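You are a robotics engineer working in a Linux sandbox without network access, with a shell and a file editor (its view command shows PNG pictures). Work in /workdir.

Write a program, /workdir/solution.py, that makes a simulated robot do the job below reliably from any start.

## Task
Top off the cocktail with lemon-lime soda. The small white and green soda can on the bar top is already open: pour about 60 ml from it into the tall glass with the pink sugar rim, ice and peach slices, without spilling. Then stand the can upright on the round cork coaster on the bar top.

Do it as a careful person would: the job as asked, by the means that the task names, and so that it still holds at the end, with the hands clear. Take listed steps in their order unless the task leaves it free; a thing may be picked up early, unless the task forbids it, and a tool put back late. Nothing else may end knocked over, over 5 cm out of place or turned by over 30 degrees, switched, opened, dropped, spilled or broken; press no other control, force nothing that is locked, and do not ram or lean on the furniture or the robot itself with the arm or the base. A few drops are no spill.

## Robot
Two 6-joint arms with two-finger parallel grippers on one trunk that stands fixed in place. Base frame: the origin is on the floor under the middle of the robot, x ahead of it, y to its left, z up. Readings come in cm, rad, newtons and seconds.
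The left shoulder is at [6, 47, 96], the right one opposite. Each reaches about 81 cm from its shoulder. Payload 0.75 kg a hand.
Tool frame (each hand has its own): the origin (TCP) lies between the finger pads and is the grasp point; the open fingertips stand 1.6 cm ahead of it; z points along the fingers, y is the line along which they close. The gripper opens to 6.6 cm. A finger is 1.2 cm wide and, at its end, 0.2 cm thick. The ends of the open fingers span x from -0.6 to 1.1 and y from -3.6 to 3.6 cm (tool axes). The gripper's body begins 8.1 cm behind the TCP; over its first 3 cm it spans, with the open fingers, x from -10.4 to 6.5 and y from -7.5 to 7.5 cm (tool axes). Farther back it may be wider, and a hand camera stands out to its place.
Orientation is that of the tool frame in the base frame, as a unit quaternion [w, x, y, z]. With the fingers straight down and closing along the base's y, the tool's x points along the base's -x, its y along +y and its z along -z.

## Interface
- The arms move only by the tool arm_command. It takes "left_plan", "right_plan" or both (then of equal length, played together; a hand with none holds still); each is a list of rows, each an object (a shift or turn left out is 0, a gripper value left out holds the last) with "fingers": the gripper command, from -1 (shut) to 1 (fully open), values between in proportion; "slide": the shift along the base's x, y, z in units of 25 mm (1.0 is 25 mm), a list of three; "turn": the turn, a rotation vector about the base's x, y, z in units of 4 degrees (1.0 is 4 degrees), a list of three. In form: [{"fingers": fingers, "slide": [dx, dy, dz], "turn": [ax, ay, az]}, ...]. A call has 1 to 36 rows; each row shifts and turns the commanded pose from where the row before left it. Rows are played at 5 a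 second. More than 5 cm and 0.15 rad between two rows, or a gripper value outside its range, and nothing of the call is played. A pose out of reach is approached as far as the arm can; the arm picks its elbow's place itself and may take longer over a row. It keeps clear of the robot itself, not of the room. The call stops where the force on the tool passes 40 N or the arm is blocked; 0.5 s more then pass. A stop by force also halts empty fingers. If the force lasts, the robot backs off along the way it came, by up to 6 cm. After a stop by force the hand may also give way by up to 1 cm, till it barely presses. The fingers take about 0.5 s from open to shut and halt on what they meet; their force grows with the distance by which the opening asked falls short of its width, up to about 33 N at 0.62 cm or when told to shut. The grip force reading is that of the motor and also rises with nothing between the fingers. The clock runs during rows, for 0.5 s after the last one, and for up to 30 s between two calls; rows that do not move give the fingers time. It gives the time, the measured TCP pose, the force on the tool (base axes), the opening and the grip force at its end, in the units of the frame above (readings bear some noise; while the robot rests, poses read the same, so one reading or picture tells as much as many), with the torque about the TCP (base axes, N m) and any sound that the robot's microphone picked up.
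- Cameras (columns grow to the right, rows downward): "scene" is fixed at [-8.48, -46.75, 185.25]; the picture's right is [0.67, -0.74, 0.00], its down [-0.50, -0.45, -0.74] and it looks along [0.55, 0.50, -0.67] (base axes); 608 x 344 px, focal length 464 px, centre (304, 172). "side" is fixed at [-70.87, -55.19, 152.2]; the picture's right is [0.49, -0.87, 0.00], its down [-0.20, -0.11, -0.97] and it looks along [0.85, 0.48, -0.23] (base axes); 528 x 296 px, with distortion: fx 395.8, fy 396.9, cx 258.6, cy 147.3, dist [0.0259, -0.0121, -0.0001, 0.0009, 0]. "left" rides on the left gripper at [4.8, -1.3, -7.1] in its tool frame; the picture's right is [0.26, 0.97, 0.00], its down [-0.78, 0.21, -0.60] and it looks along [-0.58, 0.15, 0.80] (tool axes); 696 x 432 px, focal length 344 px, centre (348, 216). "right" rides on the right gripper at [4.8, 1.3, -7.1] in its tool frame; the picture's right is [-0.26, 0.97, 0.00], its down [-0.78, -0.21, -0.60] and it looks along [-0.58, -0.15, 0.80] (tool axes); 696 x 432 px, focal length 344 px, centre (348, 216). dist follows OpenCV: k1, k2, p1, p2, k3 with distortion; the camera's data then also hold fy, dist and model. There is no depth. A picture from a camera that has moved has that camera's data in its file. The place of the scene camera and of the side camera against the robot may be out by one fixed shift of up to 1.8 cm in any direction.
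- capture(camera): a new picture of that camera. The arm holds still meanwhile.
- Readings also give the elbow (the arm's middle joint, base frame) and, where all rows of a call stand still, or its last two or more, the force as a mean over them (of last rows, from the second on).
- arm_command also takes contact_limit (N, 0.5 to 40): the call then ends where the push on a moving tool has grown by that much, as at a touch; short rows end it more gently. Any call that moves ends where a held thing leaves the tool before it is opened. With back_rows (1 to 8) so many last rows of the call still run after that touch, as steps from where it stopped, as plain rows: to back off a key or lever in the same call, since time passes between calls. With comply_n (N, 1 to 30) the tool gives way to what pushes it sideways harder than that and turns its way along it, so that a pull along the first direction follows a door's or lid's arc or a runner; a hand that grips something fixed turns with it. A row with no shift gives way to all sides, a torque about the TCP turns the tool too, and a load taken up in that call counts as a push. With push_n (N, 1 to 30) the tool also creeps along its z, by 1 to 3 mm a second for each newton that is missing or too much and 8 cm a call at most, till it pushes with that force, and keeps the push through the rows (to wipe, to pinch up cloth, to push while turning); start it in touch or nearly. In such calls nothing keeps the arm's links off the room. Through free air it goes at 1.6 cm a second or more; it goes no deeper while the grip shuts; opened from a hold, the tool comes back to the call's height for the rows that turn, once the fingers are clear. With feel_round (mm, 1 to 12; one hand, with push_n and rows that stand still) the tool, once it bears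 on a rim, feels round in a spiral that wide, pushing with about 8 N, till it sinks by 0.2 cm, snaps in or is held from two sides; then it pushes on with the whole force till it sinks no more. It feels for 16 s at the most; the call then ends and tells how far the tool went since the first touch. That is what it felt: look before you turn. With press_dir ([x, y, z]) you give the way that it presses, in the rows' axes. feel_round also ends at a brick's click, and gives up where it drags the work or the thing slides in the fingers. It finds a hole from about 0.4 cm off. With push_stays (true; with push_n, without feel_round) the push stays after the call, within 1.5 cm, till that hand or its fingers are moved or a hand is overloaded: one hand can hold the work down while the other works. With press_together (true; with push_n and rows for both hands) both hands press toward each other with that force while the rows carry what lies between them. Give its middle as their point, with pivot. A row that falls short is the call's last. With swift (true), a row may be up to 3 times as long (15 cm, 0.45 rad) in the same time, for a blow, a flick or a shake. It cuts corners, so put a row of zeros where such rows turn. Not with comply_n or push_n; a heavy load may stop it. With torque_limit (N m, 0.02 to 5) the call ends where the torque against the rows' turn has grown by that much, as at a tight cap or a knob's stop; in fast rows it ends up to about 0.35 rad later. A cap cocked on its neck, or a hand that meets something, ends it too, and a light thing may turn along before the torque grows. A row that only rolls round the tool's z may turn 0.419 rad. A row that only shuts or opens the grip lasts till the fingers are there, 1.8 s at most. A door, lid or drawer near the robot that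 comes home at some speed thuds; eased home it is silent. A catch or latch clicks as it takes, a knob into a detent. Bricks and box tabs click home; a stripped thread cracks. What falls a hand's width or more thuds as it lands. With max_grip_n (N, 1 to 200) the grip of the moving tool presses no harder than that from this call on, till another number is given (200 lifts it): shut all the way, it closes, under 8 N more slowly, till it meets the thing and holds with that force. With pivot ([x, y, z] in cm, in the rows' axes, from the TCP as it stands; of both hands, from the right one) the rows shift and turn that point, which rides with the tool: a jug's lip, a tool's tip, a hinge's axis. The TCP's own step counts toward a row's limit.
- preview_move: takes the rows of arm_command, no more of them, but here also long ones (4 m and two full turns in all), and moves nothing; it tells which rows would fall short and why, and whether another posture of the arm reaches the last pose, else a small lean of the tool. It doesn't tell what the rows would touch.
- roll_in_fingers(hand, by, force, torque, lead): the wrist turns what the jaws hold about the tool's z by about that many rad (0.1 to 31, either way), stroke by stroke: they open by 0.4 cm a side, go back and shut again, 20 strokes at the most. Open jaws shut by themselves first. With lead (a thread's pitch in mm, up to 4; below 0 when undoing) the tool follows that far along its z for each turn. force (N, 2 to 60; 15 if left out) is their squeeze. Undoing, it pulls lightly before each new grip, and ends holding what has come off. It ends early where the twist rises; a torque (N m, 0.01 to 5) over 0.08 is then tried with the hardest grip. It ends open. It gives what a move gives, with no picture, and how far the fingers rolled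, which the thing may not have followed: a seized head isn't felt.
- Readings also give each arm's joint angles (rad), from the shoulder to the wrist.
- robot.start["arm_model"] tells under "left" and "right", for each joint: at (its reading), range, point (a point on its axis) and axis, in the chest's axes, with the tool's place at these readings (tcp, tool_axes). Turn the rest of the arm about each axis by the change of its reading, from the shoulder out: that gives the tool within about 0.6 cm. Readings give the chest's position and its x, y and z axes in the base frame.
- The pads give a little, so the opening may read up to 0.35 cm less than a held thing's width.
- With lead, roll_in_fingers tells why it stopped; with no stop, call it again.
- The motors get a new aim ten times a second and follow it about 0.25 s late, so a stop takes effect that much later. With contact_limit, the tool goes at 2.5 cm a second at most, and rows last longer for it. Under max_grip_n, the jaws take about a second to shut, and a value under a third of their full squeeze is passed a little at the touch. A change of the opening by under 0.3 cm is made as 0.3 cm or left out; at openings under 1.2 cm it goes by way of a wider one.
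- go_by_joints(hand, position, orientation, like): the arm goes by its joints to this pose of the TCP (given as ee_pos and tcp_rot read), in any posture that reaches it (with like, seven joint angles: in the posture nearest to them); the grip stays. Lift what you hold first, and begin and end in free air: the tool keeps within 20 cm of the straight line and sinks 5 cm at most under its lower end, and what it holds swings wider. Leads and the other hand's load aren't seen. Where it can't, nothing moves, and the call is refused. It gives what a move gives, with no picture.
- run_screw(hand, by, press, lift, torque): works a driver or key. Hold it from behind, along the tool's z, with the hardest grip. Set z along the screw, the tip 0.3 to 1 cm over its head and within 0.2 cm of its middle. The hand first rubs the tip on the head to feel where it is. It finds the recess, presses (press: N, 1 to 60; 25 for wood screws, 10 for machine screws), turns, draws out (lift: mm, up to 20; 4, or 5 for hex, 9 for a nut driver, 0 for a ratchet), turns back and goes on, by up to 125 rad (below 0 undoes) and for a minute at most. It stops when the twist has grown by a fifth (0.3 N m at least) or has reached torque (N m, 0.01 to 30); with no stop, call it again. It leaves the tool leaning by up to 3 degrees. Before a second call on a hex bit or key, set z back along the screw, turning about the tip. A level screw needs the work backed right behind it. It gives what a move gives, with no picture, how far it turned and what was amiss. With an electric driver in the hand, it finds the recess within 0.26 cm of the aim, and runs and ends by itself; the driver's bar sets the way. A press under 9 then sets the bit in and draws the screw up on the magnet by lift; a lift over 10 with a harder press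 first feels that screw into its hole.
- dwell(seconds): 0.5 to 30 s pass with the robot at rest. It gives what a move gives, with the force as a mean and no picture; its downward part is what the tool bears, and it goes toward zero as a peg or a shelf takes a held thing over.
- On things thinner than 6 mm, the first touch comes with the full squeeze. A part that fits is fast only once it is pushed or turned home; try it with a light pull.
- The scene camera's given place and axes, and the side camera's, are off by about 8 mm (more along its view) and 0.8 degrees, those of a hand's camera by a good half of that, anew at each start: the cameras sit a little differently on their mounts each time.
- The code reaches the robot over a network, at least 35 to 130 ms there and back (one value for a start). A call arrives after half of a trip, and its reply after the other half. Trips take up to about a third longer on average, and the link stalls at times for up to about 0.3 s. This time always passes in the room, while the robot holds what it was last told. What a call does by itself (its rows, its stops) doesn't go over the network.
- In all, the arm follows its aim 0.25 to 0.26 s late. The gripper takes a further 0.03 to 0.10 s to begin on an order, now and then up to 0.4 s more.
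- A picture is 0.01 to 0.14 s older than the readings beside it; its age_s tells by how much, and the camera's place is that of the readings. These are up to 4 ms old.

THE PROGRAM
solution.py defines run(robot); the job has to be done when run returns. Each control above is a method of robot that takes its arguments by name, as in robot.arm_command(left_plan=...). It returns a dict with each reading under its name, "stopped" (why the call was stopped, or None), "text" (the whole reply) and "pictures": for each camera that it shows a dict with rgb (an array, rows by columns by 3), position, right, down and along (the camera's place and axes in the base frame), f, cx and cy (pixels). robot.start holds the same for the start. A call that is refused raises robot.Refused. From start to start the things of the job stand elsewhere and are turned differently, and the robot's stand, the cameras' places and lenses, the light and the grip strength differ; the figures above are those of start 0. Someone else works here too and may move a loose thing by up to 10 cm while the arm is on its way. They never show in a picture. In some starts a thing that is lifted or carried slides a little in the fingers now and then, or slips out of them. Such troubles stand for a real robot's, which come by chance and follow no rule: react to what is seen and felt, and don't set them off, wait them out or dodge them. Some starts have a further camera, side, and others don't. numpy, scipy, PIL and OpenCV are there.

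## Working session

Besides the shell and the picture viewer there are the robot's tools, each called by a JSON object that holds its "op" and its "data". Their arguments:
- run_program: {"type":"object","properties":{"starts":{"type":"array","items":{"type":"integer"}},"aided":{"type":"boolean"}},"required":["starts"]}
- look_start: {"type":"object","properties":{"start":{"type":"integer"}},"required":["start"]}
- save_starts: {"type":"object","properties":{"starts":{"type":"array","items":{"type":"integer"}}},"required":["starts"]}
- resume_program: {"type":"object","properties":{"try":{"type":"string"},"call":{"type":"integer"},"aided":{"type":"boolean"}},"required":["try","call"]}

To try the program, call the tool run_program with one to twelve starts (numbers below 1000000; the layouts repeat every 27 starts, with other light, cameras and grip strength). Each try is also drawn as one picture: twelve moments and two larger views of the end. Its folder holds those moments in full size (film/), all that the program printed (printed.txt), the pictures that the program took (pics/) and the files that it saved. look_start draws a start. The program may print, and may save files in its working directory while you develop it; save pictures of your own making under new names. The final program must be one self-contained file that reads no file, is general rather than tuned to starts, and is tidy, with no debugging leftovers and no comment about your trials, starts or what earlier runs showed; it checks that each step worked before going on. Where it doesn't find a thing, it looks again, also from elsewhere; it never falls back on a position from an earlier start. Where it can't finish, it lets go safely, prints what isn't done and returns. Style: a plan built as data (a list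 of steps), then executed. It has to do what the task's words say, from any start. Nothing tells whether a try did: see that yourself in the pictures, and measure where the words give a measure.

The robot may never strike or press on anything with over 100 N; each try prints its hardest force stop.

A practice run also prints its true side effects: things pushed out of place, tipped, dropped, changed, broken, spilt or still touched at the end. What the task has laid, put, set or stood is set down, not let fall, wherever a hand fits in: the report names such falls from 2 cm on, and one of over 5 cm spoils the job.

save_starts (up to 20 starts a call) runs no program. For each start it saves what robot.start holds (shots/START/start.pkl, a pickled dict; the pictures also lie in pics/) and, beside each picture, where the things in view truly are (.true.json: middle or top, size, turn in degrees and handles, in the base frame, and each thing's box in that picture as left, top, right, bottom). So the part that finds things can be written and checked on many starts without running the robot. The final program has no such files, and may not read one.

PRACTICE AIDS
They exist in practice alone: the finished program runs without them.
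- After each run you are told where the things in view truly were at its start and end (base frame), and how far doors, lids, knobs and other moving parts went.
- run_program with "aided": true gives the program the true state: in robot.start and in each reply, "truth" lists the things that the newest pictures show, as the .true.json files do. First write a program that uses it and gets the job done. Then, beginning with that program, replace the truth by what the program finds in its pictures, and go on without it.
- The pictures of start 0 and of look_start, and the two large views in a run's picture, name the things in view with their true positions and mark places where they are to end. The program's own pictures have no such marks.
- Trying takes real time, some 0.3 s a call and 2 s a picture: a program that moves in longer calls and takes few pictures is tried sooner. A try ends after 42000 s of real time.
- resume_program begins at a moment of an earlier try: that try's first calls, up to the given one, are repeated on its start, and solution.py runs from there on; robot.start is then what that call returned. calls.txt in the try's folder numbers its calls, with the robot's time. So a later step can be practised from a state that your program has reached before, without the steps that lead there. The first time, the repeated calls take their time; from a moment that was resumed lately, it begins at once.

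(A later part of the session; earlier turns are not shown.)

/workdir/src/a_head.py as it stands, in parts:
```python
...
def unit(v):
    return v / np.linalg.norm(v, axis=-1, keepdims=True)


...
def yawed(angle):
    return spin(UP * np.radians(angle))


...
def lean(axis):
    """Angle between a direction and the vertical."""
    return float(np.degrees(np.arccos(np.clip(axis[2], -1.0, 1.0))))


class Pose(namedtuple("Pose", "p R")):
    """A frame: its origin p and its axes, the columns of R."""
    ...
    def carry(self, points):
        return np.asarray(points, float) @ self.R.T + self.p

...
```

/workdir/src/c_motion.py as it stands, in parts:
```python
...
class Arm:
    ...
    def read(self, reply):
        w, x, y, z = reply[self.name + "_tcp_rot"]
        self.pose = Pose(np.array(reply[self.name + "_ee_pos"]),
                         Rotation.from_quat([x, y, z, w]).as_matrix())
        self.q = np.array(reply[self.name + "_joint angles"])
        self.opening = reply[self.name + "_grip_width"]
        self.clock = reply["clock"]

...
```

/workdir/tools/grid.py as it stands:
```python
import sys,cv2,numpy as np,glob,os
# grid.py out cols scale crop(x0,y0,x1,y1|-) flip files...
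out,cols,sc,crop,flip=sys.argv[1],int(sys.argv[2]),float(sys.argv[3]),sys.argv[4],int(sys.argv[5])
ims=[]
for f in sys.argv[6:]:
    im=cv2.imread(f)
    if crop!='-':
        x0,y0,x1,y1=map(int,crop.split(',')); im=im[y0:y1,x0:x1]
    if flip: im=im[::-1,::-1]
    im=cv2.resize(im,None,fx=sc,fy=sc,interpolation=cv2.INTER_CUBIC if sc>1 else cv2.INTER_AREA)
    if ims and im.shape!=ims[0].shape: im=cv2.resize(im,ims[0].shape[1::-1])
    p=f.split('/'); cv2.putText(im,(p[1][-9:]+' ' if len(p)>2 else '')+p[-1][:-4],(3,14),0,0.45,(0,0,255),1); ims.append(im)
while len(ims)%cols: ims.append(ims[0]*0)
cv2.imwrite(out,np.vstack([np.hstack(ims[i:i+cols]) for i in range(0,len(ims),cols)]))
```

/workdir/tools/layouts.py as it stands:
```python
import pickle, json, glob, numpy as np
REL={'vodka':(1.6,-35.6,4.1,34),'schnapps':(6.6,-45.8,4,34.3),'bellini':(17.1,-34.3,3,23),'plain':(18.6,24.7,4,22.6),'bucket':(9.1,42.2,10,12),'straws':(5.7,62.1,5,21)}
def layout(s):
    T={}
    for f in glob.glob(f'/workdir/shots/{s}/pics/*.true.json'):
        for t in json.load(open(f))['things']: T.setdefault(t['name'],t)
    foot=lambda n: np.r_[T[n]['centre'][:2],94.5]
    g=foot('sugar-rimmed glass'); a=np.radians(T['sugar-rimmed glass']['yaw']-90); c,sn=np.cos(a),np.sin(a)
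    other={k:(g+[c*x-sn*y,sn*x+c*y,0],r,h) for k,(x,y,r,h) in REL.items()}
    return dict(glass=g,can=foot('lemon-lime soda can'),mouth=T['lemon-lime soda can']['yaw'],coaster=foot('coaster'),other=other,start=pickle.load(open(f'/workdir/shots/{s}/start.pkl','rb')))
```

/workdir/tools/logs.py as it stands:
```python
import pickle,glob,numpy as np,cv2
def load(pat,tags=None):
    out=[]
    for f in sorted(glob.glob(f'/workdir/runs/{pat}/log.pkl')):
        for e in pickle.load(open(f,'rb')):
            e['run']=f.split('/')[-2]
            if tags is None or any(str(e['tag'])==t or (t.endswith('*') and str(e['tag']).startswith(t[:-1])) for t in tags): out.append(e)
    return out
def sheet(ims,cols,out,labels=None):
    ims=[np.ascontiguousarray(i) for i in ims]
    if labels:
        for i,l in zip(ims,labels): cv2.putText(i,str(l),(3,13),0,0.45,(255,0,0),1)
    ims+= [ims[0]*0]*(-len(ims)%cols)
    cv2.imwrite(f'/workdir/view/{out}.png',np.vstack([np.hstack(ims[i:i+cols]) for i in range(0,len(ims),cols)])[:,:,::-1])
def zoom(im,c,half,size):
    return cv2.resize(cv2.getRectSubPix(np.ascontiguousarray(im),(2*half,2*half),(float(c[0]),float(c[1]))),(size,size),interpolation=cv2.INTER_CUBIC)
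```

```bash
cd /workdir && python tools/grid.py view/a.png 3 1 - 0 $(for s in 0 1 2 3 4 5 6 7 8 9 10 11; do echo shots/$s/pics/000_scene.png; done); python - <<'E'
import pickle,numpy as np
for s in range(0,40):
    d=pickle.load(open(f'shots/{s}/start.pkl','rb')); p=d['pictures']
    print(s,{k:(v['rgb'].shape[1::-1],round(v['f'])) for k,v in p.items()},np.round(p['scene']['position']),np.round(d['chest position']),np.round(d['right_ee_pos']))
print(p['scene'].keys(), d.keys())
E
```

```text
0 {'scene': ((608, 344), 464), 'right': ((696, 432), 344), 'left': ((696, 432), 344), 'side': ((528, 296), 396)} [ -8. -47. 185.] [ 0. -0. 96.] [ 30. -47. 116.]
1 {'scene': ((608, 344), 285), 'right': ((696, 432), 344), 'left': ((696, 432), 344), 'side': ((528, 296), 367)} [  7.  58. 187.] [ 0.  0. 96.] [ 30. -47. 116.]
2 {'scene': ((608, 344), 473), 'right': ((696, 432), 344), 'left': ((696, 432), 344), 'side': ((528, 296), 338)} [ 56.  51. 195.] [-0. -0. 96.] [ 30. -47. 116.]
3 {'scene': ((608, 344), 473), 'right': ((696, 432), 344), 'left': ((696, 432), 344), 'side': ((528, 296), 396)} [ 42. -71. 178.] [ 0. -0. 96.] [ 30. -47. 116.]
4 {'scene': ((608, 344), 473), 'right': ((696, 432), 344), 'left': ((696, 432), 344), 'side': ((528, 296), 396)} [-12. -35. 191.] [-0.  0. 96.] [ 30. -47. 116.]
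5 {'scene': ((608, 344), 332), 'right': ((696, 432), 344), 'left': ((696, 432), 344), 'side': ((528, 296), 396)} [ -3.  70. 166.] [ 0. -0. 96.] [ 30. -47. 116.]
6 {'scene': ((608, 344), 348), 'right': ((696, 432), 344), 'left': ((696, 432), 344), 'side': ((528, 296), 396)} [  9. -67. 179.] [ 0. -0. 96.] [ 30. -47. 116.]
7 {'scene': ((608, 344), 473), 'right': ((696, 432), 344), 'left': ((696, 432), 344), 'side': ((528, 296), 345)} [ 91.  90. 189.] [ 0.  0. 96.] [ 29. -41. 116.]
8 {'scene': ((608, 344), 473), 'right': ((696, 432), 344), 'left': ((696, 432), 344), 'side': ((528, 296), 315)} [-34.  49. 169.] [-0.  0. 96.] [ 30. -47. 116.]
9 {'scene': ((608, 344), 297), 'right': ((696, 432), 344), 'left': ((696, 432), 344), 'side': ((528, 296), 390)} [  5.  56. 186.] [-0.  0. 96.] [ 30. -47. 116.]
10 {'scene': ((608, 344), 473), 'right': ((696, 432), 344), 'left': ((696, 432), 344), 'side': ((528, 296), 356)} [-42. -79. 185.] [ 0. -0. 96.] [ 30. -47. 116.]
11 {'scene': ((608, 344), 473), 'right': ((696, 432), 344), 'left': ((696, 432), 344), 'side': ((528, 296), 372)} [ 14. -88. 209.] [ 0. -0. 96.] [ 30. -47. 116.]
12 {'scene': ((608, 344), 473), 'right': ((696, 432), 344), 'left': ((696, 432), 344), 'side': ((528, 296), 396)} [131.  35. 196.] [ 0. -0. 96.] [ 30. -47. 116.]
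13 {'scene': ((608, 344), 473), 'right': ((696, 432), 344), 'left': ((696, 432), 344), 'side': ((528, 296), 303)} [120.  22. 214.] [ 0.  0. 96.] [ 30. -47. 116.]
14 {'scene': ((608, 344), 473), 'right': ((696, 432), 344), 'left': ((696, 432), 344), 'side': ((528, 296), 396)} [-47. -52. 205.] [ 0.  0. 96.] [ 30. -47. 116.]
15 {'scene': ((608, 344), 296), 'right': ((696, 432), 344), 'left': ((696, 432), 344), 'side': ((528, 296), 358)} [ 16.  72. 173.] [ 0. -0. 96.] [ 30. -47. 116.]
16 {'scene': ((608, 344), 328), 'right': ((696, 432), 344), 'left': ((696, 432), 344), 'side': ((528, 296), 318)} [ 57.  63. 183.] [ 0.  0. 96.] [ 30. -47. 116.]
17 {'scene': ((608, 344), 436), 'right': ((696, 432), 344), 'left': ((696, 432), 344), 'side': ((528, 296), 396)} [ 30. -60. 190.] [ 0. -0. 96.] [ 30. -47. 116.]
18 {'scene': ((608, 344), 413), 'right': ((696, 432), 344), 'left': ((696, 432), 344), 'side': ((528, 296), 356)} [ 24.  72. 177.] [-0. -0. 96.] [ 30. -47. 116.]
19 {'scene': ((608, 344), 473), 'right': ((696, 432), 344), 'left': ((696, 432), 344), 'side': ((528, 296), 341)} [-55. -64. 183.] [-0. -0. 96.] [ 30. -47. 116.]
20 {'scene': ((608, 344), 473), 'right': ((696, 432), 344), 'left': ((696, 432), 344), 'side': ((528, 296), 347)} [ 94.  68. 209.] [-0.  0. 96.] [ 30. -47. 116.]
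21 {'scene': ((608, 344), 444), 'right': ((696, 432), 344), 'left': ((696, 432), 344), 'side': ((528, 296), 396)} [-11. -29. 196.] [-0. -0. 96.] [ 30. -47. 116.]
22 {'scene': ((608, 344), 473), 'right': ((696, 432), 344), 'left': ((696, 432), 344), 'side': ((528, 296), 358)} [ 86.  27. 193.] [ 0.  0. 96.] [ 30. -47. 116.]
23 {'scene': ((608, 344), 305), 'right': ((696, 432), 344), 'left': ((696, 432), 344), 'side': ((528, 296), 342)} [  8.  72. 170.] [ 0.  0. 96.] [ 30. -47. 116.]
24 {'scene': ((608, 344), 473), 'right': ((696, 432), 344), 'left': ((696, 432), 344), 'side': ((528, 296), 396)} [ 66. 109. 184.] [-0. -0. 96.] [ 30. -47. 116.]
25 {'scene': ((608, 344), 440), 'right': ((696, 432), 344), 'left': ((696, 432), 344), 'side': ((528, 296), 396)} [-35. -36. 167.] [ 0. -0. 96.] [ 30. -47. 116.]
26 {'scene': ((608, 344), 473), 'right': ((696, 432), 344), 'left': ((696, 432), 344), 'side': ((528, 296), 326)} [106.  -3. 179.] [-0. -0. 96.] [ 30. -47. 116.]
27 {'scene': ((608, 344), 463), 'right': ((696, 432), 344), 'left': ((696, 432), 344), 'side': ((528, 296), 396)} [ -8. -47. 185.] [ 0. -0. 96.] [ 30. -47. 116.]
28 {'scene': ((608, 344), 444), 'right': ((696, 432), 344), 'left': ((696, 432), 344), 'side': ((528, 296), 353)} [ 94.  50. 169.] [ 0.  0. 96.] [ 30. -47. 116.]
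29 {'scene': ((608, 344), 473), 'right': ((696, 432), 344), 'left': ((696, 432), 344), 'side': ((528, 296), 360)} [ 81.  68. 218.] [ 0.  0. 96.] [ 30. -47. 116.]
30 {'scene': ((608, 344), 473), 'right': ((696, 432), 344), 'left': ((696, 432), 344), 'side': ((528, 296), 396)} [ 40. -69. 180.] [-0.  0. 96.] [ 30. -47. 116.]
31 {'scene': ((608, 344), 460), 'right': ((696, 432), 344), 'left': ((696, 432), 344), 'side': ((528, 296), 396)} [-22. -28. 187.] [ 0.  0. 96.] [ 30. -47. 116.]
32 {'scene': ((608, 344), 450), 'right': ((696, 432), 344), 'left': ((696, 432), 344), 'side': ((528, 296), 334)} [ 24.  69. 181.] [-0. -0. 96.] [ 30. -47. 116.]
33 {'scene': ((608, 344), 473), 'right': ((696, 432), 344), 'left': ((696, 432), 344), 'side': ((528, 296), 396)} [ 90. -13. 192.] [-0.  0. 96.] [ 30. -47. 116.]
34 {'scene': ((608, 344), 473), 'right': ((696, 432), 344), 'left': ((696, 432), 344), 'side': ((528, 296), 354)} [ 99.  85. 189.] [-0. -0. 96.] [ 29. -41. 116.]
35 {'scene': ((608, 344), 473), 'right': ((696, 432), 344), 'left': ((696, 432), 344), 'side': ((528, 296), 296)} [-17.  49. 187.] [ 0. -0. 96.] [ 30. -47. 116.]
36 {'scene': ((608, 344), 460), 'right': ((696, 432), 344), 'left': ((696, 432), 344), 'side': ((528, 296), 348)} [ -6.  96. 192.] [ 0.  0. 96.] [ 30. -47. 116.]
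37 {'scene': ((608, 344), 419), 'right': ((696, 432), 344), 'left': ((696, 432), 344), 'side': ((528, 296), 396)} [-34. -40. 169.] [-0.  0. 96.] [ 30. -47. 116.]
38 {'scene': ((608, 344), 443), 'right': ((696, 432), 344), 'left': ((696, 432), 344), 'side': ((528, 296), 396)} [ 40. -72. 178.] [-0. -0. 96.] [ 30. -47. 116.]
39 {'scene': ((608, 344), 473), 'right': ((696, 432), 344), 'left': ((696, 432), 344), 'side': ((528, 296), 348)} [ 88.  11. 195.] [ 0.  0. 96.] [ 30. -47. 116.]
dict_keys(['position', 'right', 'down', 'along', 'f', 'cx', 'cy', 'age_s', 'rgb']) dict_keys(['stopped', 'text', 'clock', 'left_ee_pos', 'left_tcp_rot', 'left_contact_force', 'left_wrist_torque', 'left_grip_width', 'left_grasp_force', 'left_joint angles', 'left_elbow', 'right_ee_pos', 'right_tcp_rot', 'right_contact_force', 'right_wrist_torque', 'right_grip_width', 'right_grasp_force', 'right_joint angles', 'right_elbow', 'chest position', 'chest axes', 'pictures', 'arm_model'])
```

View /workdir/view/a.png

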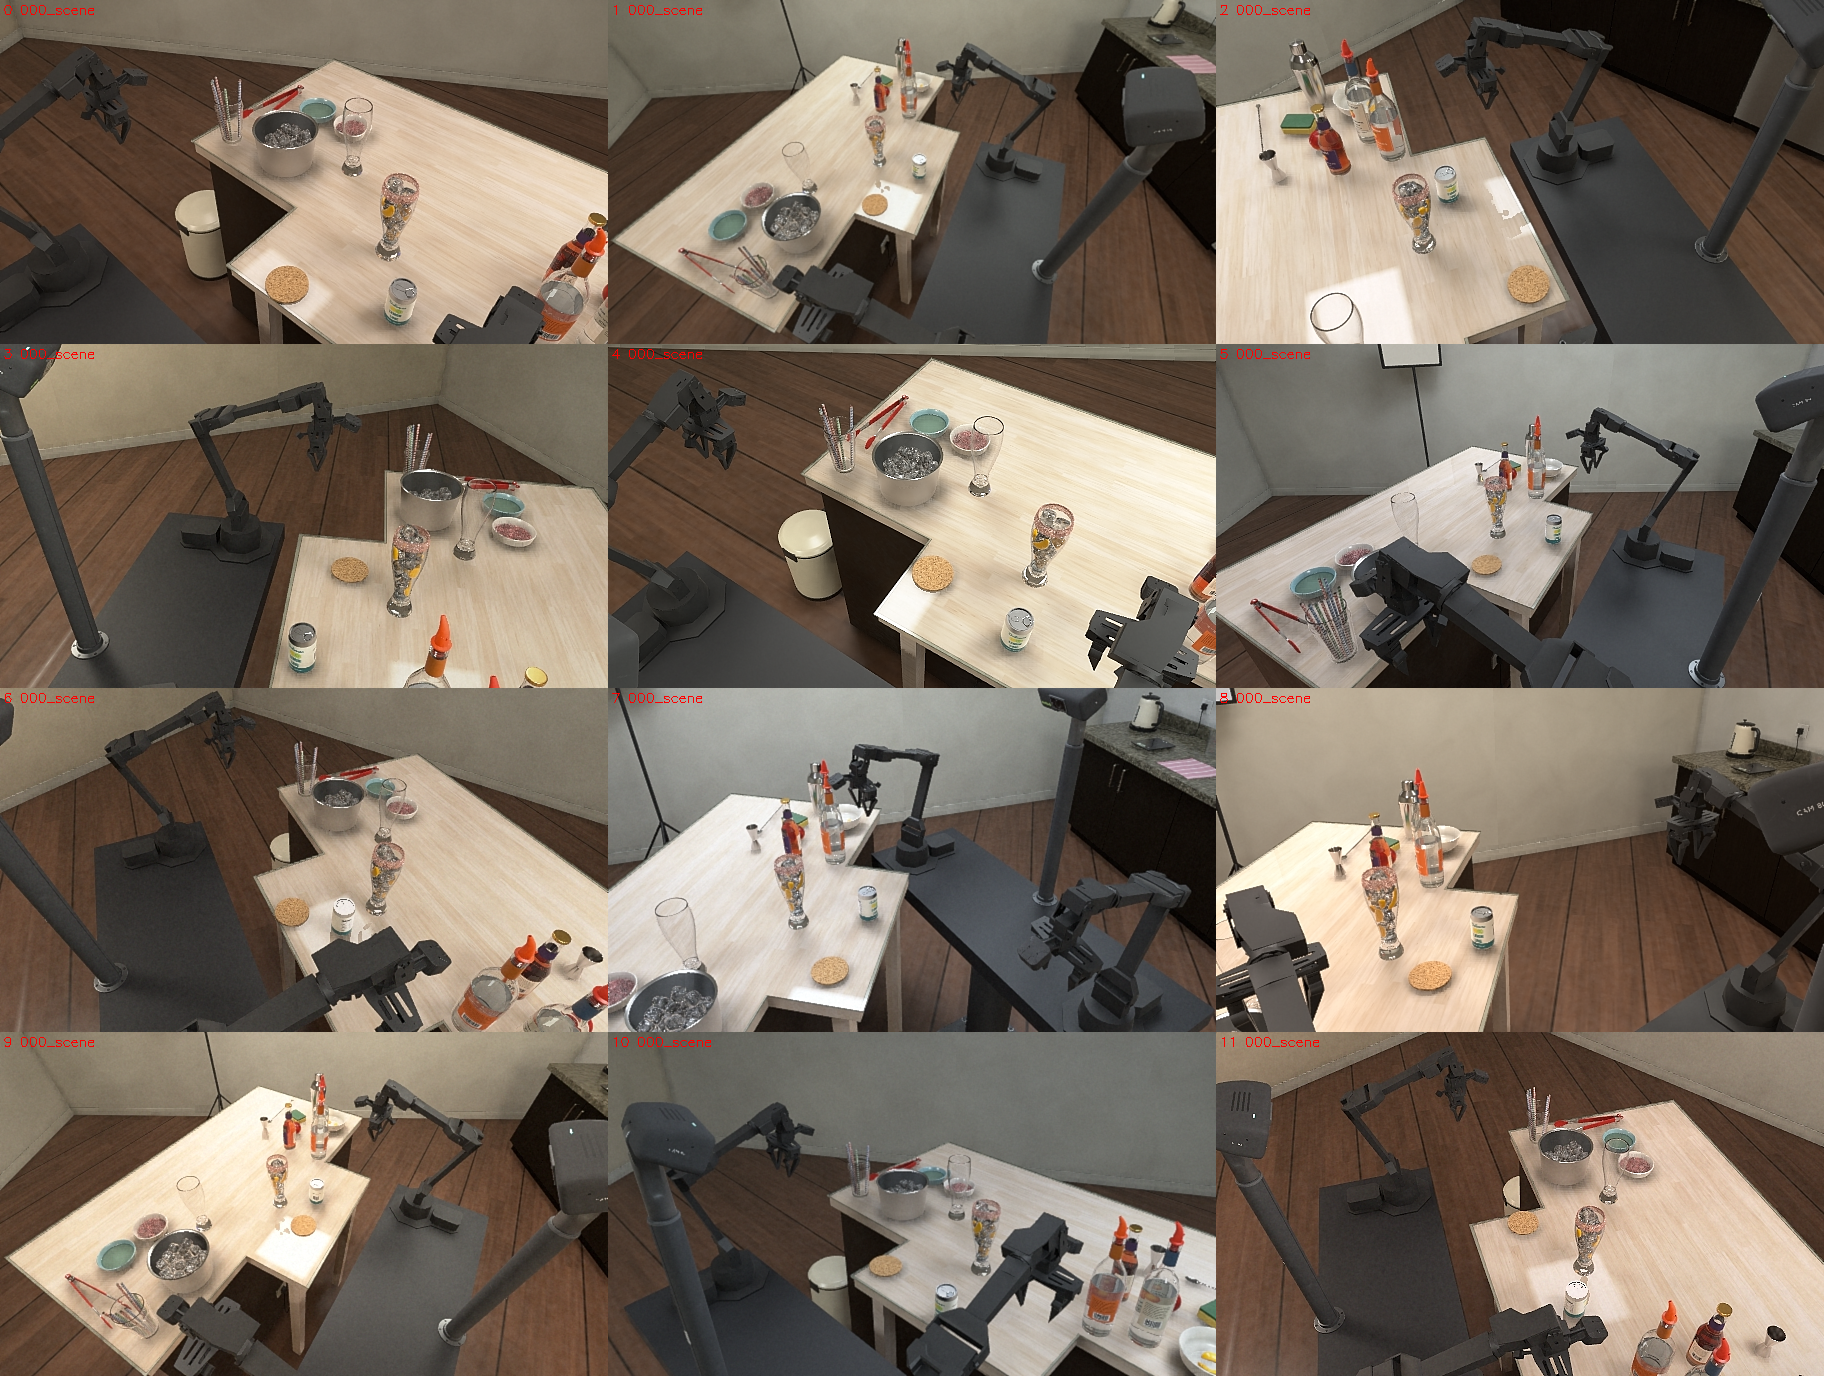

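```bash
cd /workdir && ls runs/004_start1/pics/*_left.png | tr '\n' ' '; cat runs/004_start1/pics/021_left.json; python - <<'E'
import cv2,glob,numpy as np
fs=sorted(glob.glob('runs/004_start1/pics/*_left.png')); fs=[f for f in fs if int(f.split('/')[-1][:3])>=21]
im=cv2.imread(fs[5])[::-1,::-1]; cv2.imwrite('view/a.png',cv2.resize(im,None,fx=2,fy=2,interpolation=cv2.INTER_CUBIC))
E
```

```text
runs/004_start1/pics/000_left.png runs/004_start1/pics/021_left.png runs/004_start1/pics/024_left.png runs/004_start1/pics/026_left.png runs/004_start1/pics/028_left.png runs/004_start1/pics/030_left.png runs/004_start1/pics/033_left.png runs/004_start1/pics/036_left.png runs/004_start1/pics/038_left.png runs/004_start1/pics/040_left.png runs/004_start1/pics/043_left.png runs/004_start1/pics/045_left.png runs/004_start1/pics/048_left.png runs/004_start1/pics/050_left.png runs/004_start1/pics/053_left.png runs/004_start1/pics/055_left.png runs/004_start1/pics/059_left.png {"position": [37.45, 5.16, 116.59], "right": [0.7483, 0.6335, -0.1967], "down": [0.2238, 0.038, 0.9739], "along": [0.6245, -0.7728, -0.1134], "f": 343.6, "cx": 348.0, "cy": 216.0, "age_s": 0.026}
```

View /workdir/view/a.png

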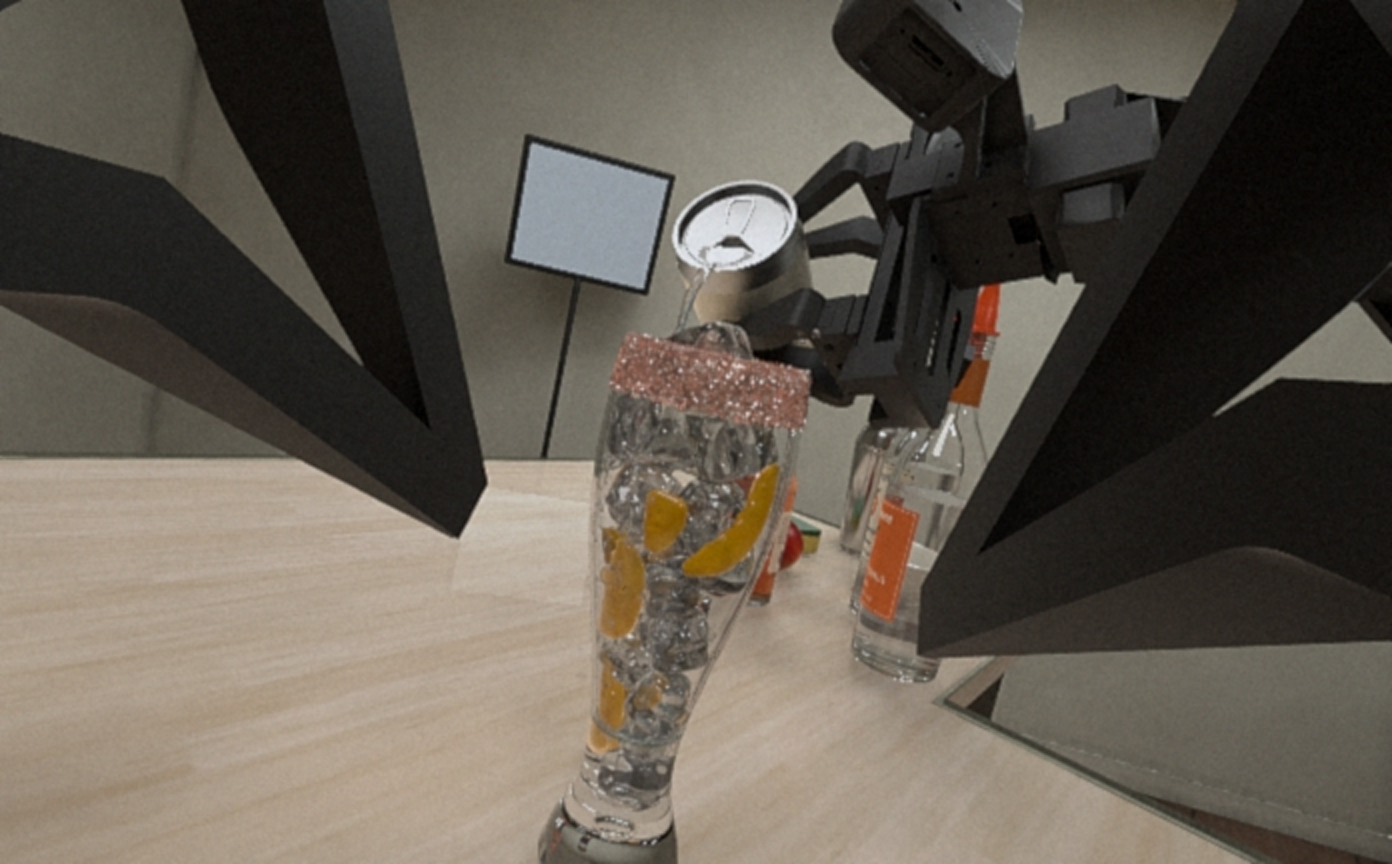

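```bash
cd /workdir && cat runs/004_start1/printed.txt | head -40; python - <<'E'
import cv2,glob,json,numpy as np,sys
sys.path.insert(0,'tools')
from layouts import layout
g=layout(1)['glass']
fs=sorted(glob.glob('runs/004_start1/pics/*_left.png')); fs=[f for f in fs if int(f.split('/')[-1][:3])>=21]
def rect(f):
    c=json.load(open(f[:-4]+'.json')); im=cv2.imread(f)
    p=np.array(c['position']); R=np.array([c['right'],c['down'],c['along']])
    d=g-p; d[2]=0; d/=np.linalg.norm(d); s=np.array([d[1],-d[0],0])
    u,z=np.meshgrid(np.arange(-5,5,1/14),np.arange(25,-1,-1/14))
    P=g+u[...,None]*s+z[...,None]*np.array([0,0,1]); q=(P-p)@R.T
    return cv2.remap(im,(c['f']*q[...,0]/q[...,2]+c['cx']).astype('f4'),(c['f']*q[...,1]/q[...,2]+c['cy']).astype('f4'),cv2.INTER_CUBIC)
ims=[rect(f) for f in fs[:12]]
d=[np.clip(128+3*(i.astype(float)-ims[0]),0,255).astype('u1') for i in ims]
d2=[np.clip(128+3*(i.astype(float)-j),0,255).astype('u1') for i,j in zip(ims,ims[:1]+ims)]
cv2.imwrite('view/a.png',np.vstack([np.hstack(ims),np.hstack(d),np.hstack(d2)]))
E
```

```text
move right t 4.6 cmd [ 33.01 -24.47 114.  ] err [ 0.05 -0.06  0.14] rot [0.46 0.16 0.19] F [-0.3 -1.5  6.5] q [ 0.27 -0.44  0.    2.07  1.    1.05 -1.31] w 6.59
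move right t 6.7 cmd [ 33.63 -22.57 101.  ] err [-0.1   0.01  0.26] rot [ 0.58 -0.27  0.24] F [ 0.8 -2.4  5.9] q [ 0.34 -0.27  0.    2.38  1.36  0.79 -1.85] w 6.59
move right t 7.5 cmd [ 33.73 -22.58 100.74] err [-0.24  0.01  0.13] rot [ 0.87 -0.04  0.35] F [-4.4 -1.2  2.1] q [ 0.34 -0.26  0.    2.38  1.36  0.78 -1.85] w 6.59
move right t 9.1 cmd [ 35.79 -15.91 100.  ] err [-0.28 -0.31 -0.36] rot [0.19 0.6  0.33] F [-8.4 -6.2  0.6] q [ 0.53 -0.09  0.    2.25  1.47  0.62 -1.86] w 6.59
move right t 9.9 cmd [ 36.08 -15.61 100.36] err [-0.25 -0.13 -0.33] rot [0.55 0.5  0.17] F [-8.8 -6.8 -0.8] q [ 0.55 -0.08  0.    2.23  1.48  0.6  -1.86] w 6.59
clock: 12.6
left_ee_pos: [30.06, 47.02, 115.78]
left_tcp_rot: [-0.004, 0.001, 1.0, -0.002]
left_contact_force: [-0.3, -0.1, 0.1]
left_mean force: [0.42, -0.52, 0.2]
left_wrist_torque: [0.01, 0.01, 0.02]
left_grip_width: 6.59
left_grasp_force: 0.3
left_joint angles: [-0.003, -0.335, 0.0, 1.585, 0.003, 1.901, -0.005]
left_elbow: [1.7, 47.0, 126.3]
right_ee_pos: [35.92, -15.65, 100.07]
right_tcp_rot: [0.408, -0.509, 0.699, 0.293]
right_contact_force: [-3.8, -2.6, 1.9]
right_mean force: [-7.16, -4.73, 0.78]
right_wrist_torque: [-0.11, -0.07, 0.01]
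right_grip_width: 5.5
right_grasp_force: 15.5
right_joint angles: [0.546, -0.08, 0.0, 2.231, 1.477, 0.602, -1.866]
right_elbow: [9.0, -45.2, 126.41]
right joints allow a turn about the tool's z of: [4.887, -1.222]
chest position: [0.0, 0.0, 96.01]
chest axes: [[1.0, 0.0, 0.0], [0.0, 1.0, 0.0], [0.0, 0.0, 1.0]]
[{'name': 'lemon-lime soda can', 'centre': [36.0, -16.2, 99.5], 'size': [5.7, 5.7, 9.9], 'yaw': 161.0, 'tilt': 0, 'foot_top_z': [94.5, 104.4]}, {'name': 'sugar-rimmed glass', 'centre': [54.4, -16.2, 105.8], 'size': [7.9, 7.9, 22.6], 'yaw': 90.0, 'tilt': 0, 'foot_top_z': [94.5, 117.1]}, {'name': 'coaster', 'centre': [45.5, 4.7, 94.8], 'size': [10.0, 10.0, 0.6], 'yaw': -95.0, 'tilt': 0, 'foot_top_z': [94.5, 95.1]}, {'name': 'ice cube', 'centre': [53.7, -14.9, 116.6], 'size': [3.1, 3.2, 3.3], 'yaw': 97.0, 'tilt': 54, 'foot_top_z': [114.3, 119.0]}, {'name': 'paper straw', 'centre': [57.0, 46.3, 105.3], 'size': [19.7, 0.6, 0.6], 'yaw': 166.0, 'tilt': 95, 'foot_top_z': [95.5, 115.2]}, {'name': 'paper straw', 'centre': [57.2, 44.9, 105.3], 'size': [19.7, 0.6, 0.6], 'yaw': -165.0, 'tilt': 95, 'foot_top_z': [95.5, 115.2]}, {'name': 'paper straw', 'centre': [57.3, 47.1, 105.3], 'size': [19.7, 0.6, 0.6], 'yaw': 154.0, 'tilt': 92, 'foot_top_z': [95.5, 115.2]}, {'name': 'paper straw', 'centre': [57.8, 47.9, 105.3], 'size': [19.7, 0.6, 0.6], 'yaw': 143.0, 'tilt': 88, 'foot_top_z': [95.5, 115.2]}, {'name': 'paper straw', 'centre': [57.8, 43.8, 105.3], 'size': [19.7, 0.6, 0.6], 'yaw': -132.0, 'tilt': 95, 'foot_top_z': [95.5, 115.2]}, {'name': 'paper straw', 'centre': [58.5, 48.5, 105.3], 'size': [19.7, 0.6, 0.6], 'yaw': 130.0, 'tilt': 85, 'foot_top_z': [95.5, 115.2]}, {'name': 'paper straw', 'centre': [59.8, 48.9, 105.3], 'size': [19.7, 0.6, 0.6], 'yaw': 96.0, 'tilt': 84, 'foot_top_z':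 [95.5, 115.2]}, {'name': 'pint glass', 'centre': [60.1, 45.9, 102.0], 'size': [8.7, 8.4, 15.0], 'yaw': 90.0, 'tilt': 0, 'foot_top_z': [94.5, 109.5]}, {'name': 'paper straw', 'centre': [61.8, 43.4, 105.3], 'size': [19.7, 0.6, 0.6], 'yaw': -46.0, 'tilt': 92, 'foot_top_z': [95.5, 115.2]}, {'name': 'paper straw', 'centre': [62.5, 44.0, 105.3], 'size': [19.7, 0.6, 0.6], 'yaw': -35.0, 'tilt': 88, 'foot_top_z': [95.5, 115.2]}, {'name': 'ice cube', 'centre': [60.4, 26.7, 99.4], 'size': [3.4, 3.3, 3.0], 'yaw': -135.0, 'tilt': 95, 'foot_top_z': [97.3, 101.5]}, {'name': 'ice cube', 'centre': [62.5, 29.6, 98.9], 'size': [3.0, 3.1, 3.0], 'yaw': 149.0, 'tilt': 96, 'foot_top_z': [96.6, 101.2]}]
move right t 16.2 cmd [ 36.08 -15.61 120.36] err [ 0.43  0.35 -1.57] rot [-0.62  1.75  0.31] F [-0.5  0.2 -8. ] q [ 0.55 -0.2   0.    1.69  0.78  0.93 -0.94] w 5.5
{'name': 'lemon-lime soda can', 'centre': [36.5, -15.7, 118.4], 'size': [5.7, 5.7, 9.9], 'yaw': 162.0, 'tilt': 1, 'foot_top_z': [113.4, 123.5]} [ 36.51 -15.26 118.79]
move left t 22.2 cmd [ 42.35  -1.13 123.87] err [ 0.19  0.15 -0.69] rot [0.25 0.56 0.55] F [-8.4 10.  -7.3] q [ 0.88  0.61  0.    0.28  0.13  1.4  -0.12] w 6.59
move left t 23.5 cmd [ 42.35  -1.13 117.87] err [ 0.61 -0.49 -2.48] rot [1.89 1.58 0.18] F [ 17.2 -21.4  11.5] q [ 0.88  0.41  0.    0.89  0.15  1.02 -0.19] w 6.59
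move right t 27.3 cmd [ 58.32 -23.61 120.54] err [ 0.03  0.19 -0.9 ] rot [0.06 0.51 0.54] F [-16.2  -5.8 -12.5] q [ 0.41  0.17  0.    1.22  0.07  0.74 -0.05] w 5.47
move right t 30.0 cmd [ 57.46 -21.76 121.34] err [ 0.15  0.03 -0.59] rot [0.32 0.48 0.4 ] F [-1.3 -2.2  0.5] q [ 0.58  0.18  0.    1.2  -0.55  0.78  0.04] w 5.47
move right t 31.8 cmd [ 57.21 -21.23 121.13] err [ 0.12 -0.02 -0.35] rot [0.29 0.22 0.27] F [ 1.6 -1.   4.6] q [ 0.63  0.19  0.    1.23 -0.75  0.78  0.07] w 5.47
40 ['clock: 31.8']
{'name': 'lemon-lime soda can', 'centre': [57.2, -21.7, 120.3], 'size': [5.7, 5.7, 9.9], 'yaw': 118.0, 'tilt': 39, 'foot_top_z': [114.2, 126.4]} {'name': 'sugar-rimmed glass', 'centre': [54.4, -16.2, 105.8], 'size': [7.9, 7.9, 22.6], 'yaw': 90.0, 'tilt': 0, 'foot_top_z': [94.5, 117.1]}
move right t 33.1 cmd [ 57.26 -21.35 121.07] err [ 0.16 -0.02 -0.54] rot [0.4  0.49 0.37] F [1.4 1.8 4.9] q [ 0.64  0.19  0.    1.25 -0.82  0.78  0.08] w 5.47
44 ['clock: 33.1']
{'name': 'lemon-lime soda can', 'centre': [57.3, -21.9, 120.1], 'size': [5.7, 5.7, 9.9], 'yaw': 118.0, 'tilt': 42, 'foot_top_z': [114.0, 126.1]} {'name': 'sugar-rimmed glass', 'centre': [54.4, -16.2, 105.8], 'size': [7.9, 7.9, 22.6], 'yaw': 90.0, 'tilt': 0, 'foot_top_z': [94.5, 117.1]}
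```

View /workdir/view/a.png

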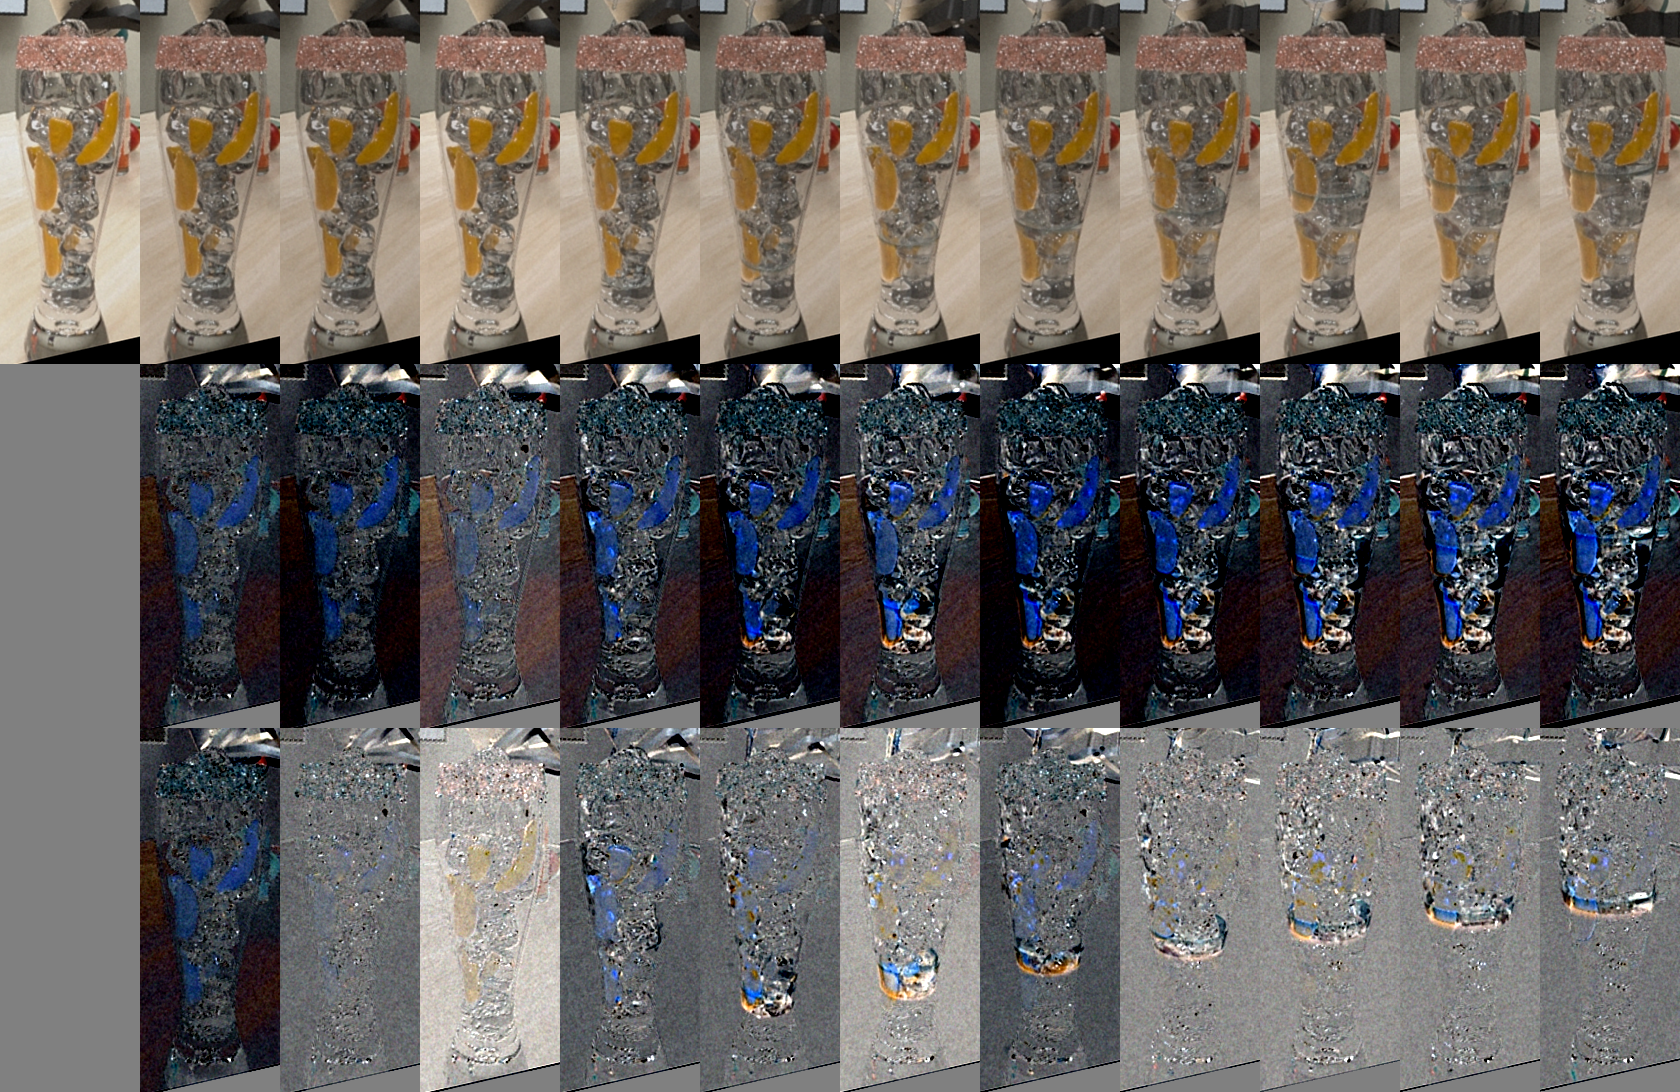

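```bash
cd /workdir && python - <<'E'
import sys; sys.path.insert(0,'tools')
from logs import *
L=load('00[89]*',['pre9','pre5','grip'])
print(len(L))
sel=[e for e in L if e['run'] in('009_start4','008_start3','009_start17')]
ims=[];lab=[]
for r in('009_start4','008_start3','009_start17'):
    es=[e for e in sel if e['run']==r][-3:] if r!='009_start17' else [e for e in sel if e['run']==r][:3]
    for e in es: ims.append(cv2.resize(e['pic']['rgb'][::-1,::-1],None,fx=.85,fy=.85,interpolation=cv2.INTER_AREA)); lab.append(r+e['tag'])
sheet(ims,3,'a',lab)
E
```

```text
60
```

View /workdir/view/a.png

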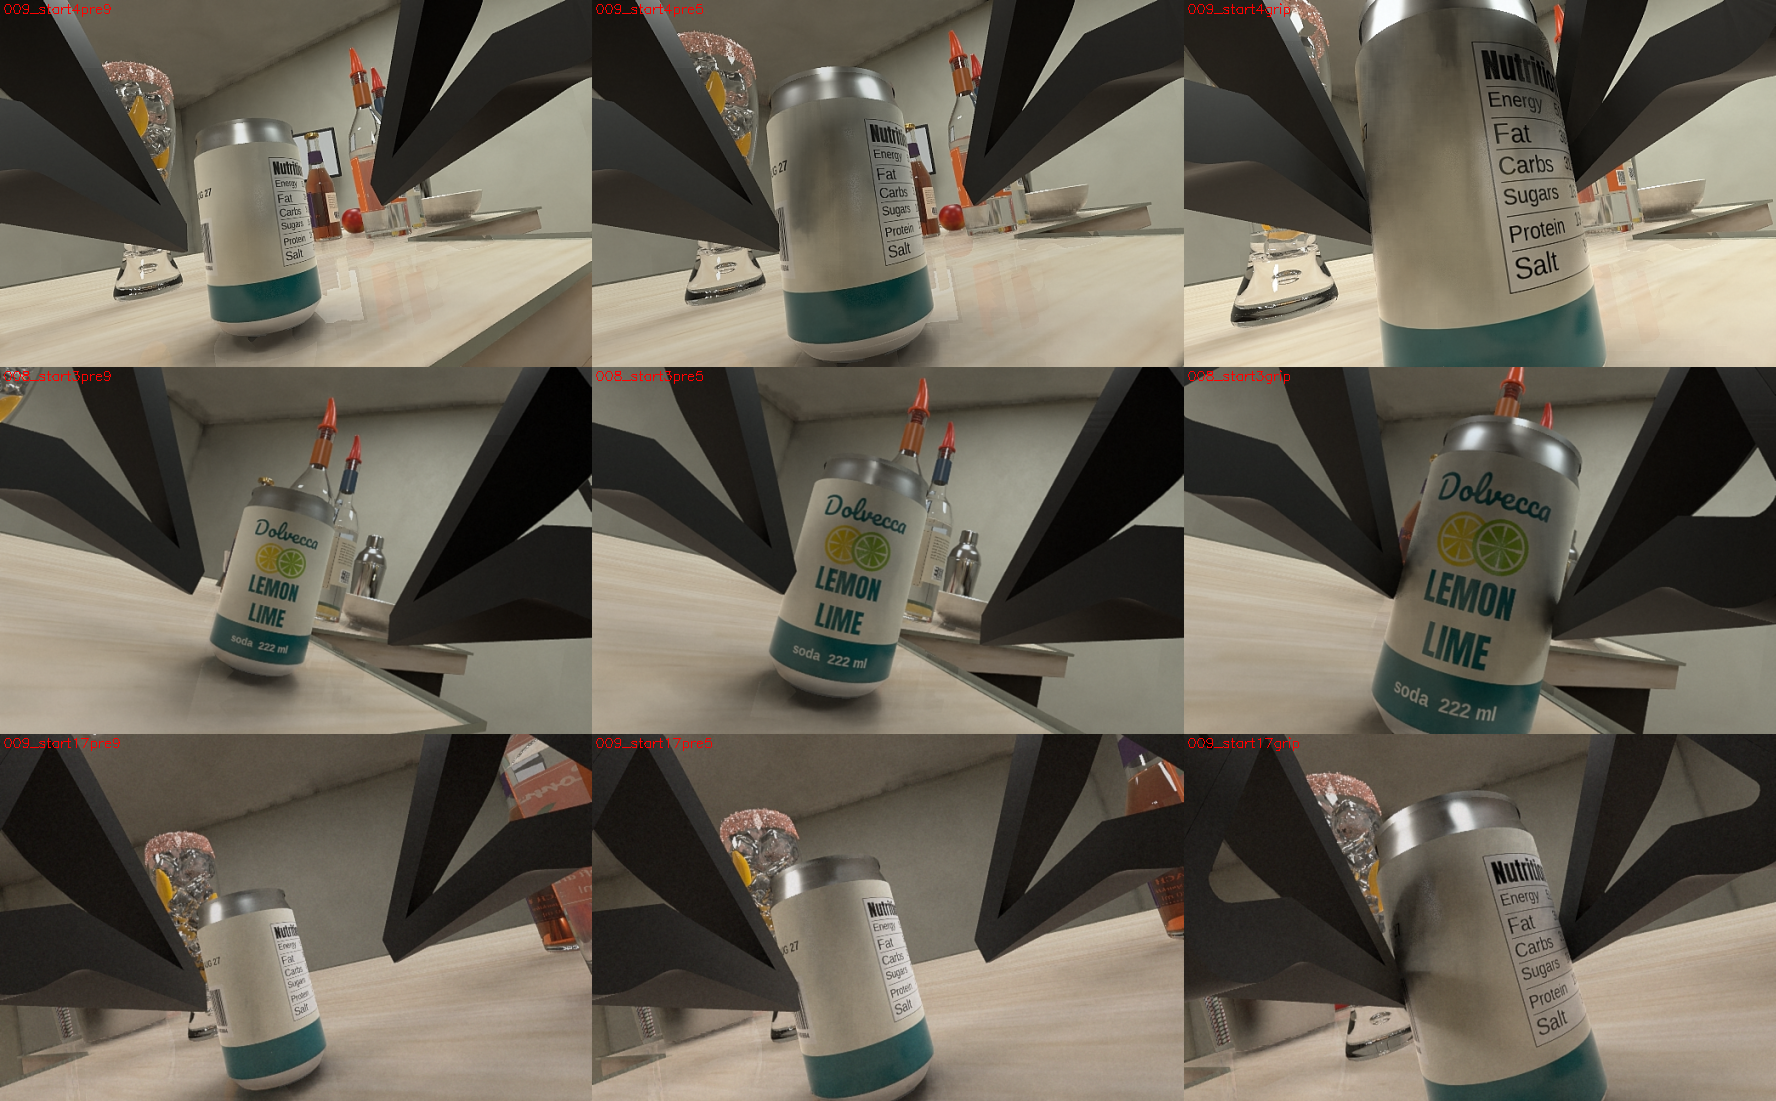

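```bash
cd /workdir && python - <<'E'
import sys; sys.path.insert(0,'tools')
from logs import *
exec(open('src/a_head.py').read())
np.set_printoptions(precision=1,suppress=True,linewidth=200)
L=load('009*')
for run in sorted({e['run'] for e in L}):
    es=[e for e in L if e['run']==run and e['notes'].get('held') is not None and (e['tag'] in('up','empty') or e['tag'][0]=='t' and e['tag'][1].isdigit())]
    out=[]
    for e in es:
        t=e['truth'].get('lemon-lime soda can')
        if not t: continue
        h=e['notes']['hand']; r=e['read']; w,x,y,z=r[h+'_tcp_rot']
        P=Pose(np.array(r[h+'_ee_pos']),Rotation.from_quat([x,y,z,w]).as_matrix())@Pose(*e['notes']['held'])
        if e['tag'] in('up','t24','t36','t48','t60','t68'): out.append(f"{e['tag']} {np.array(t['centre'])-P.carry([0,0,4.95])} {t['tilt']-lean(P.R[:,2]):.1f}")
    print(run,' | '.join(out))
L=load('00[89]*',['lid'])
ims=[];lab=[]
for e in L:
    c=e['pic']; t=e['truth'].get('lemon-lime soda can')
    if not t: continue
    p=np.array(c['position']); R=np.array([c['right'],c['down'],c['along']])
    u,v=np.meshgrid(np.arange(-5,5,1/22),np.arange(5,-5,-1/22))
    P=np.r_[t['centre'][:2],104.3]+np.stack([u,v,0*u],-1)@yawed(t['yaw']).T; q=(P-p)@R.T
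    ims.append(cv2.remap(c['rgb'],(c['f']*q[...,0]/q[...,2]+c['cx']).astype('f4'),(c['f']*q[...,1]/q[...,2]+c['cy']).astype('f4'),cv2.INTER_CUBIC)); 
    d=p-P[110,110]; lab.append(e['run'][4:]+' %.0f %.0f'%(np.linalg.norm(d),90-lean(unit(d))))
sheet(ims,7,'a',lab)
E
```

```text
009_start1 up [0.  0.1 0.1] -0.7 | t24 [-0.1  0.3  0.2] -1.0 | t36 [-0.1  0.3  0.1] -0.9 | t48 [-0.1  0.3 -0.1] -0.7 | t60 [-0.1  0.2 -0.2] -1.2 | t68 [-0.1  0.3 -0.3] -0.5
009_start12 up [  0.2   0.3 -13.1] -0.6 | t24 [-2.8 16.6 -8.9] -23.0 | t36 [ -3.   17.1 -10.1] -35.2 | t48 [ -3.   17.6 -11.4] -47.0 | t60 [ -3.2  17.7 -12.1] -59.1 | t68 [ -3.2  17.7 -12.9] -67.1
009_start17 up [-0.3  0.4  0.2] 0.0 | t24 [-0.5  0.1 -0.8] -1.0 | t36 [-0.6  0.  -1.3] -0.9 | t48 [-0.6 -0.2 -1.7] -0.9 | t60 [-0.5 -0.7 -2. ] -0.8 | t68 [-0.4 -0.9 -2.3] -1.5
009_start22 up [-0.1  0.5 -0.4] 1.9 | t24 [-0.8 -0.1 -0.7] -1.7 | t36 [-0.7 -0.4 -1. ] -1.9 | t48 [-0.7 -0.6 -1.2] -1.7 | t60 [-0.6 -0.9 -1.4] -1.5 | t68 [-0.6 -1.1 -1.4] -1.8
009_start4 up [-0.2  0.1 -0.4] 1.0 | t24 [-1.3 -0.5 -1.1] 0.8 | t36 [-1.3 -1.  -1.1] 1.0 | t48 [-1.1 -1.4 -1. ] 1.2 | t60 [-1.  -1.6 -0.8] 1.5 | t68 [-1.  -1.7 -0.6] 1.3
009_start6 up [0.  0.1 0.1] -0.5 | t24 [0.1 0.2 0.2] 0.1 | t36 [0.1 0.2 0.3] 0.4 | t48 [0.  0.3 0.2] 0.3 | t60 [0.  0.3 0.2] -0.6 | t68 [0.1 0.3 0.2] -0.4
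```

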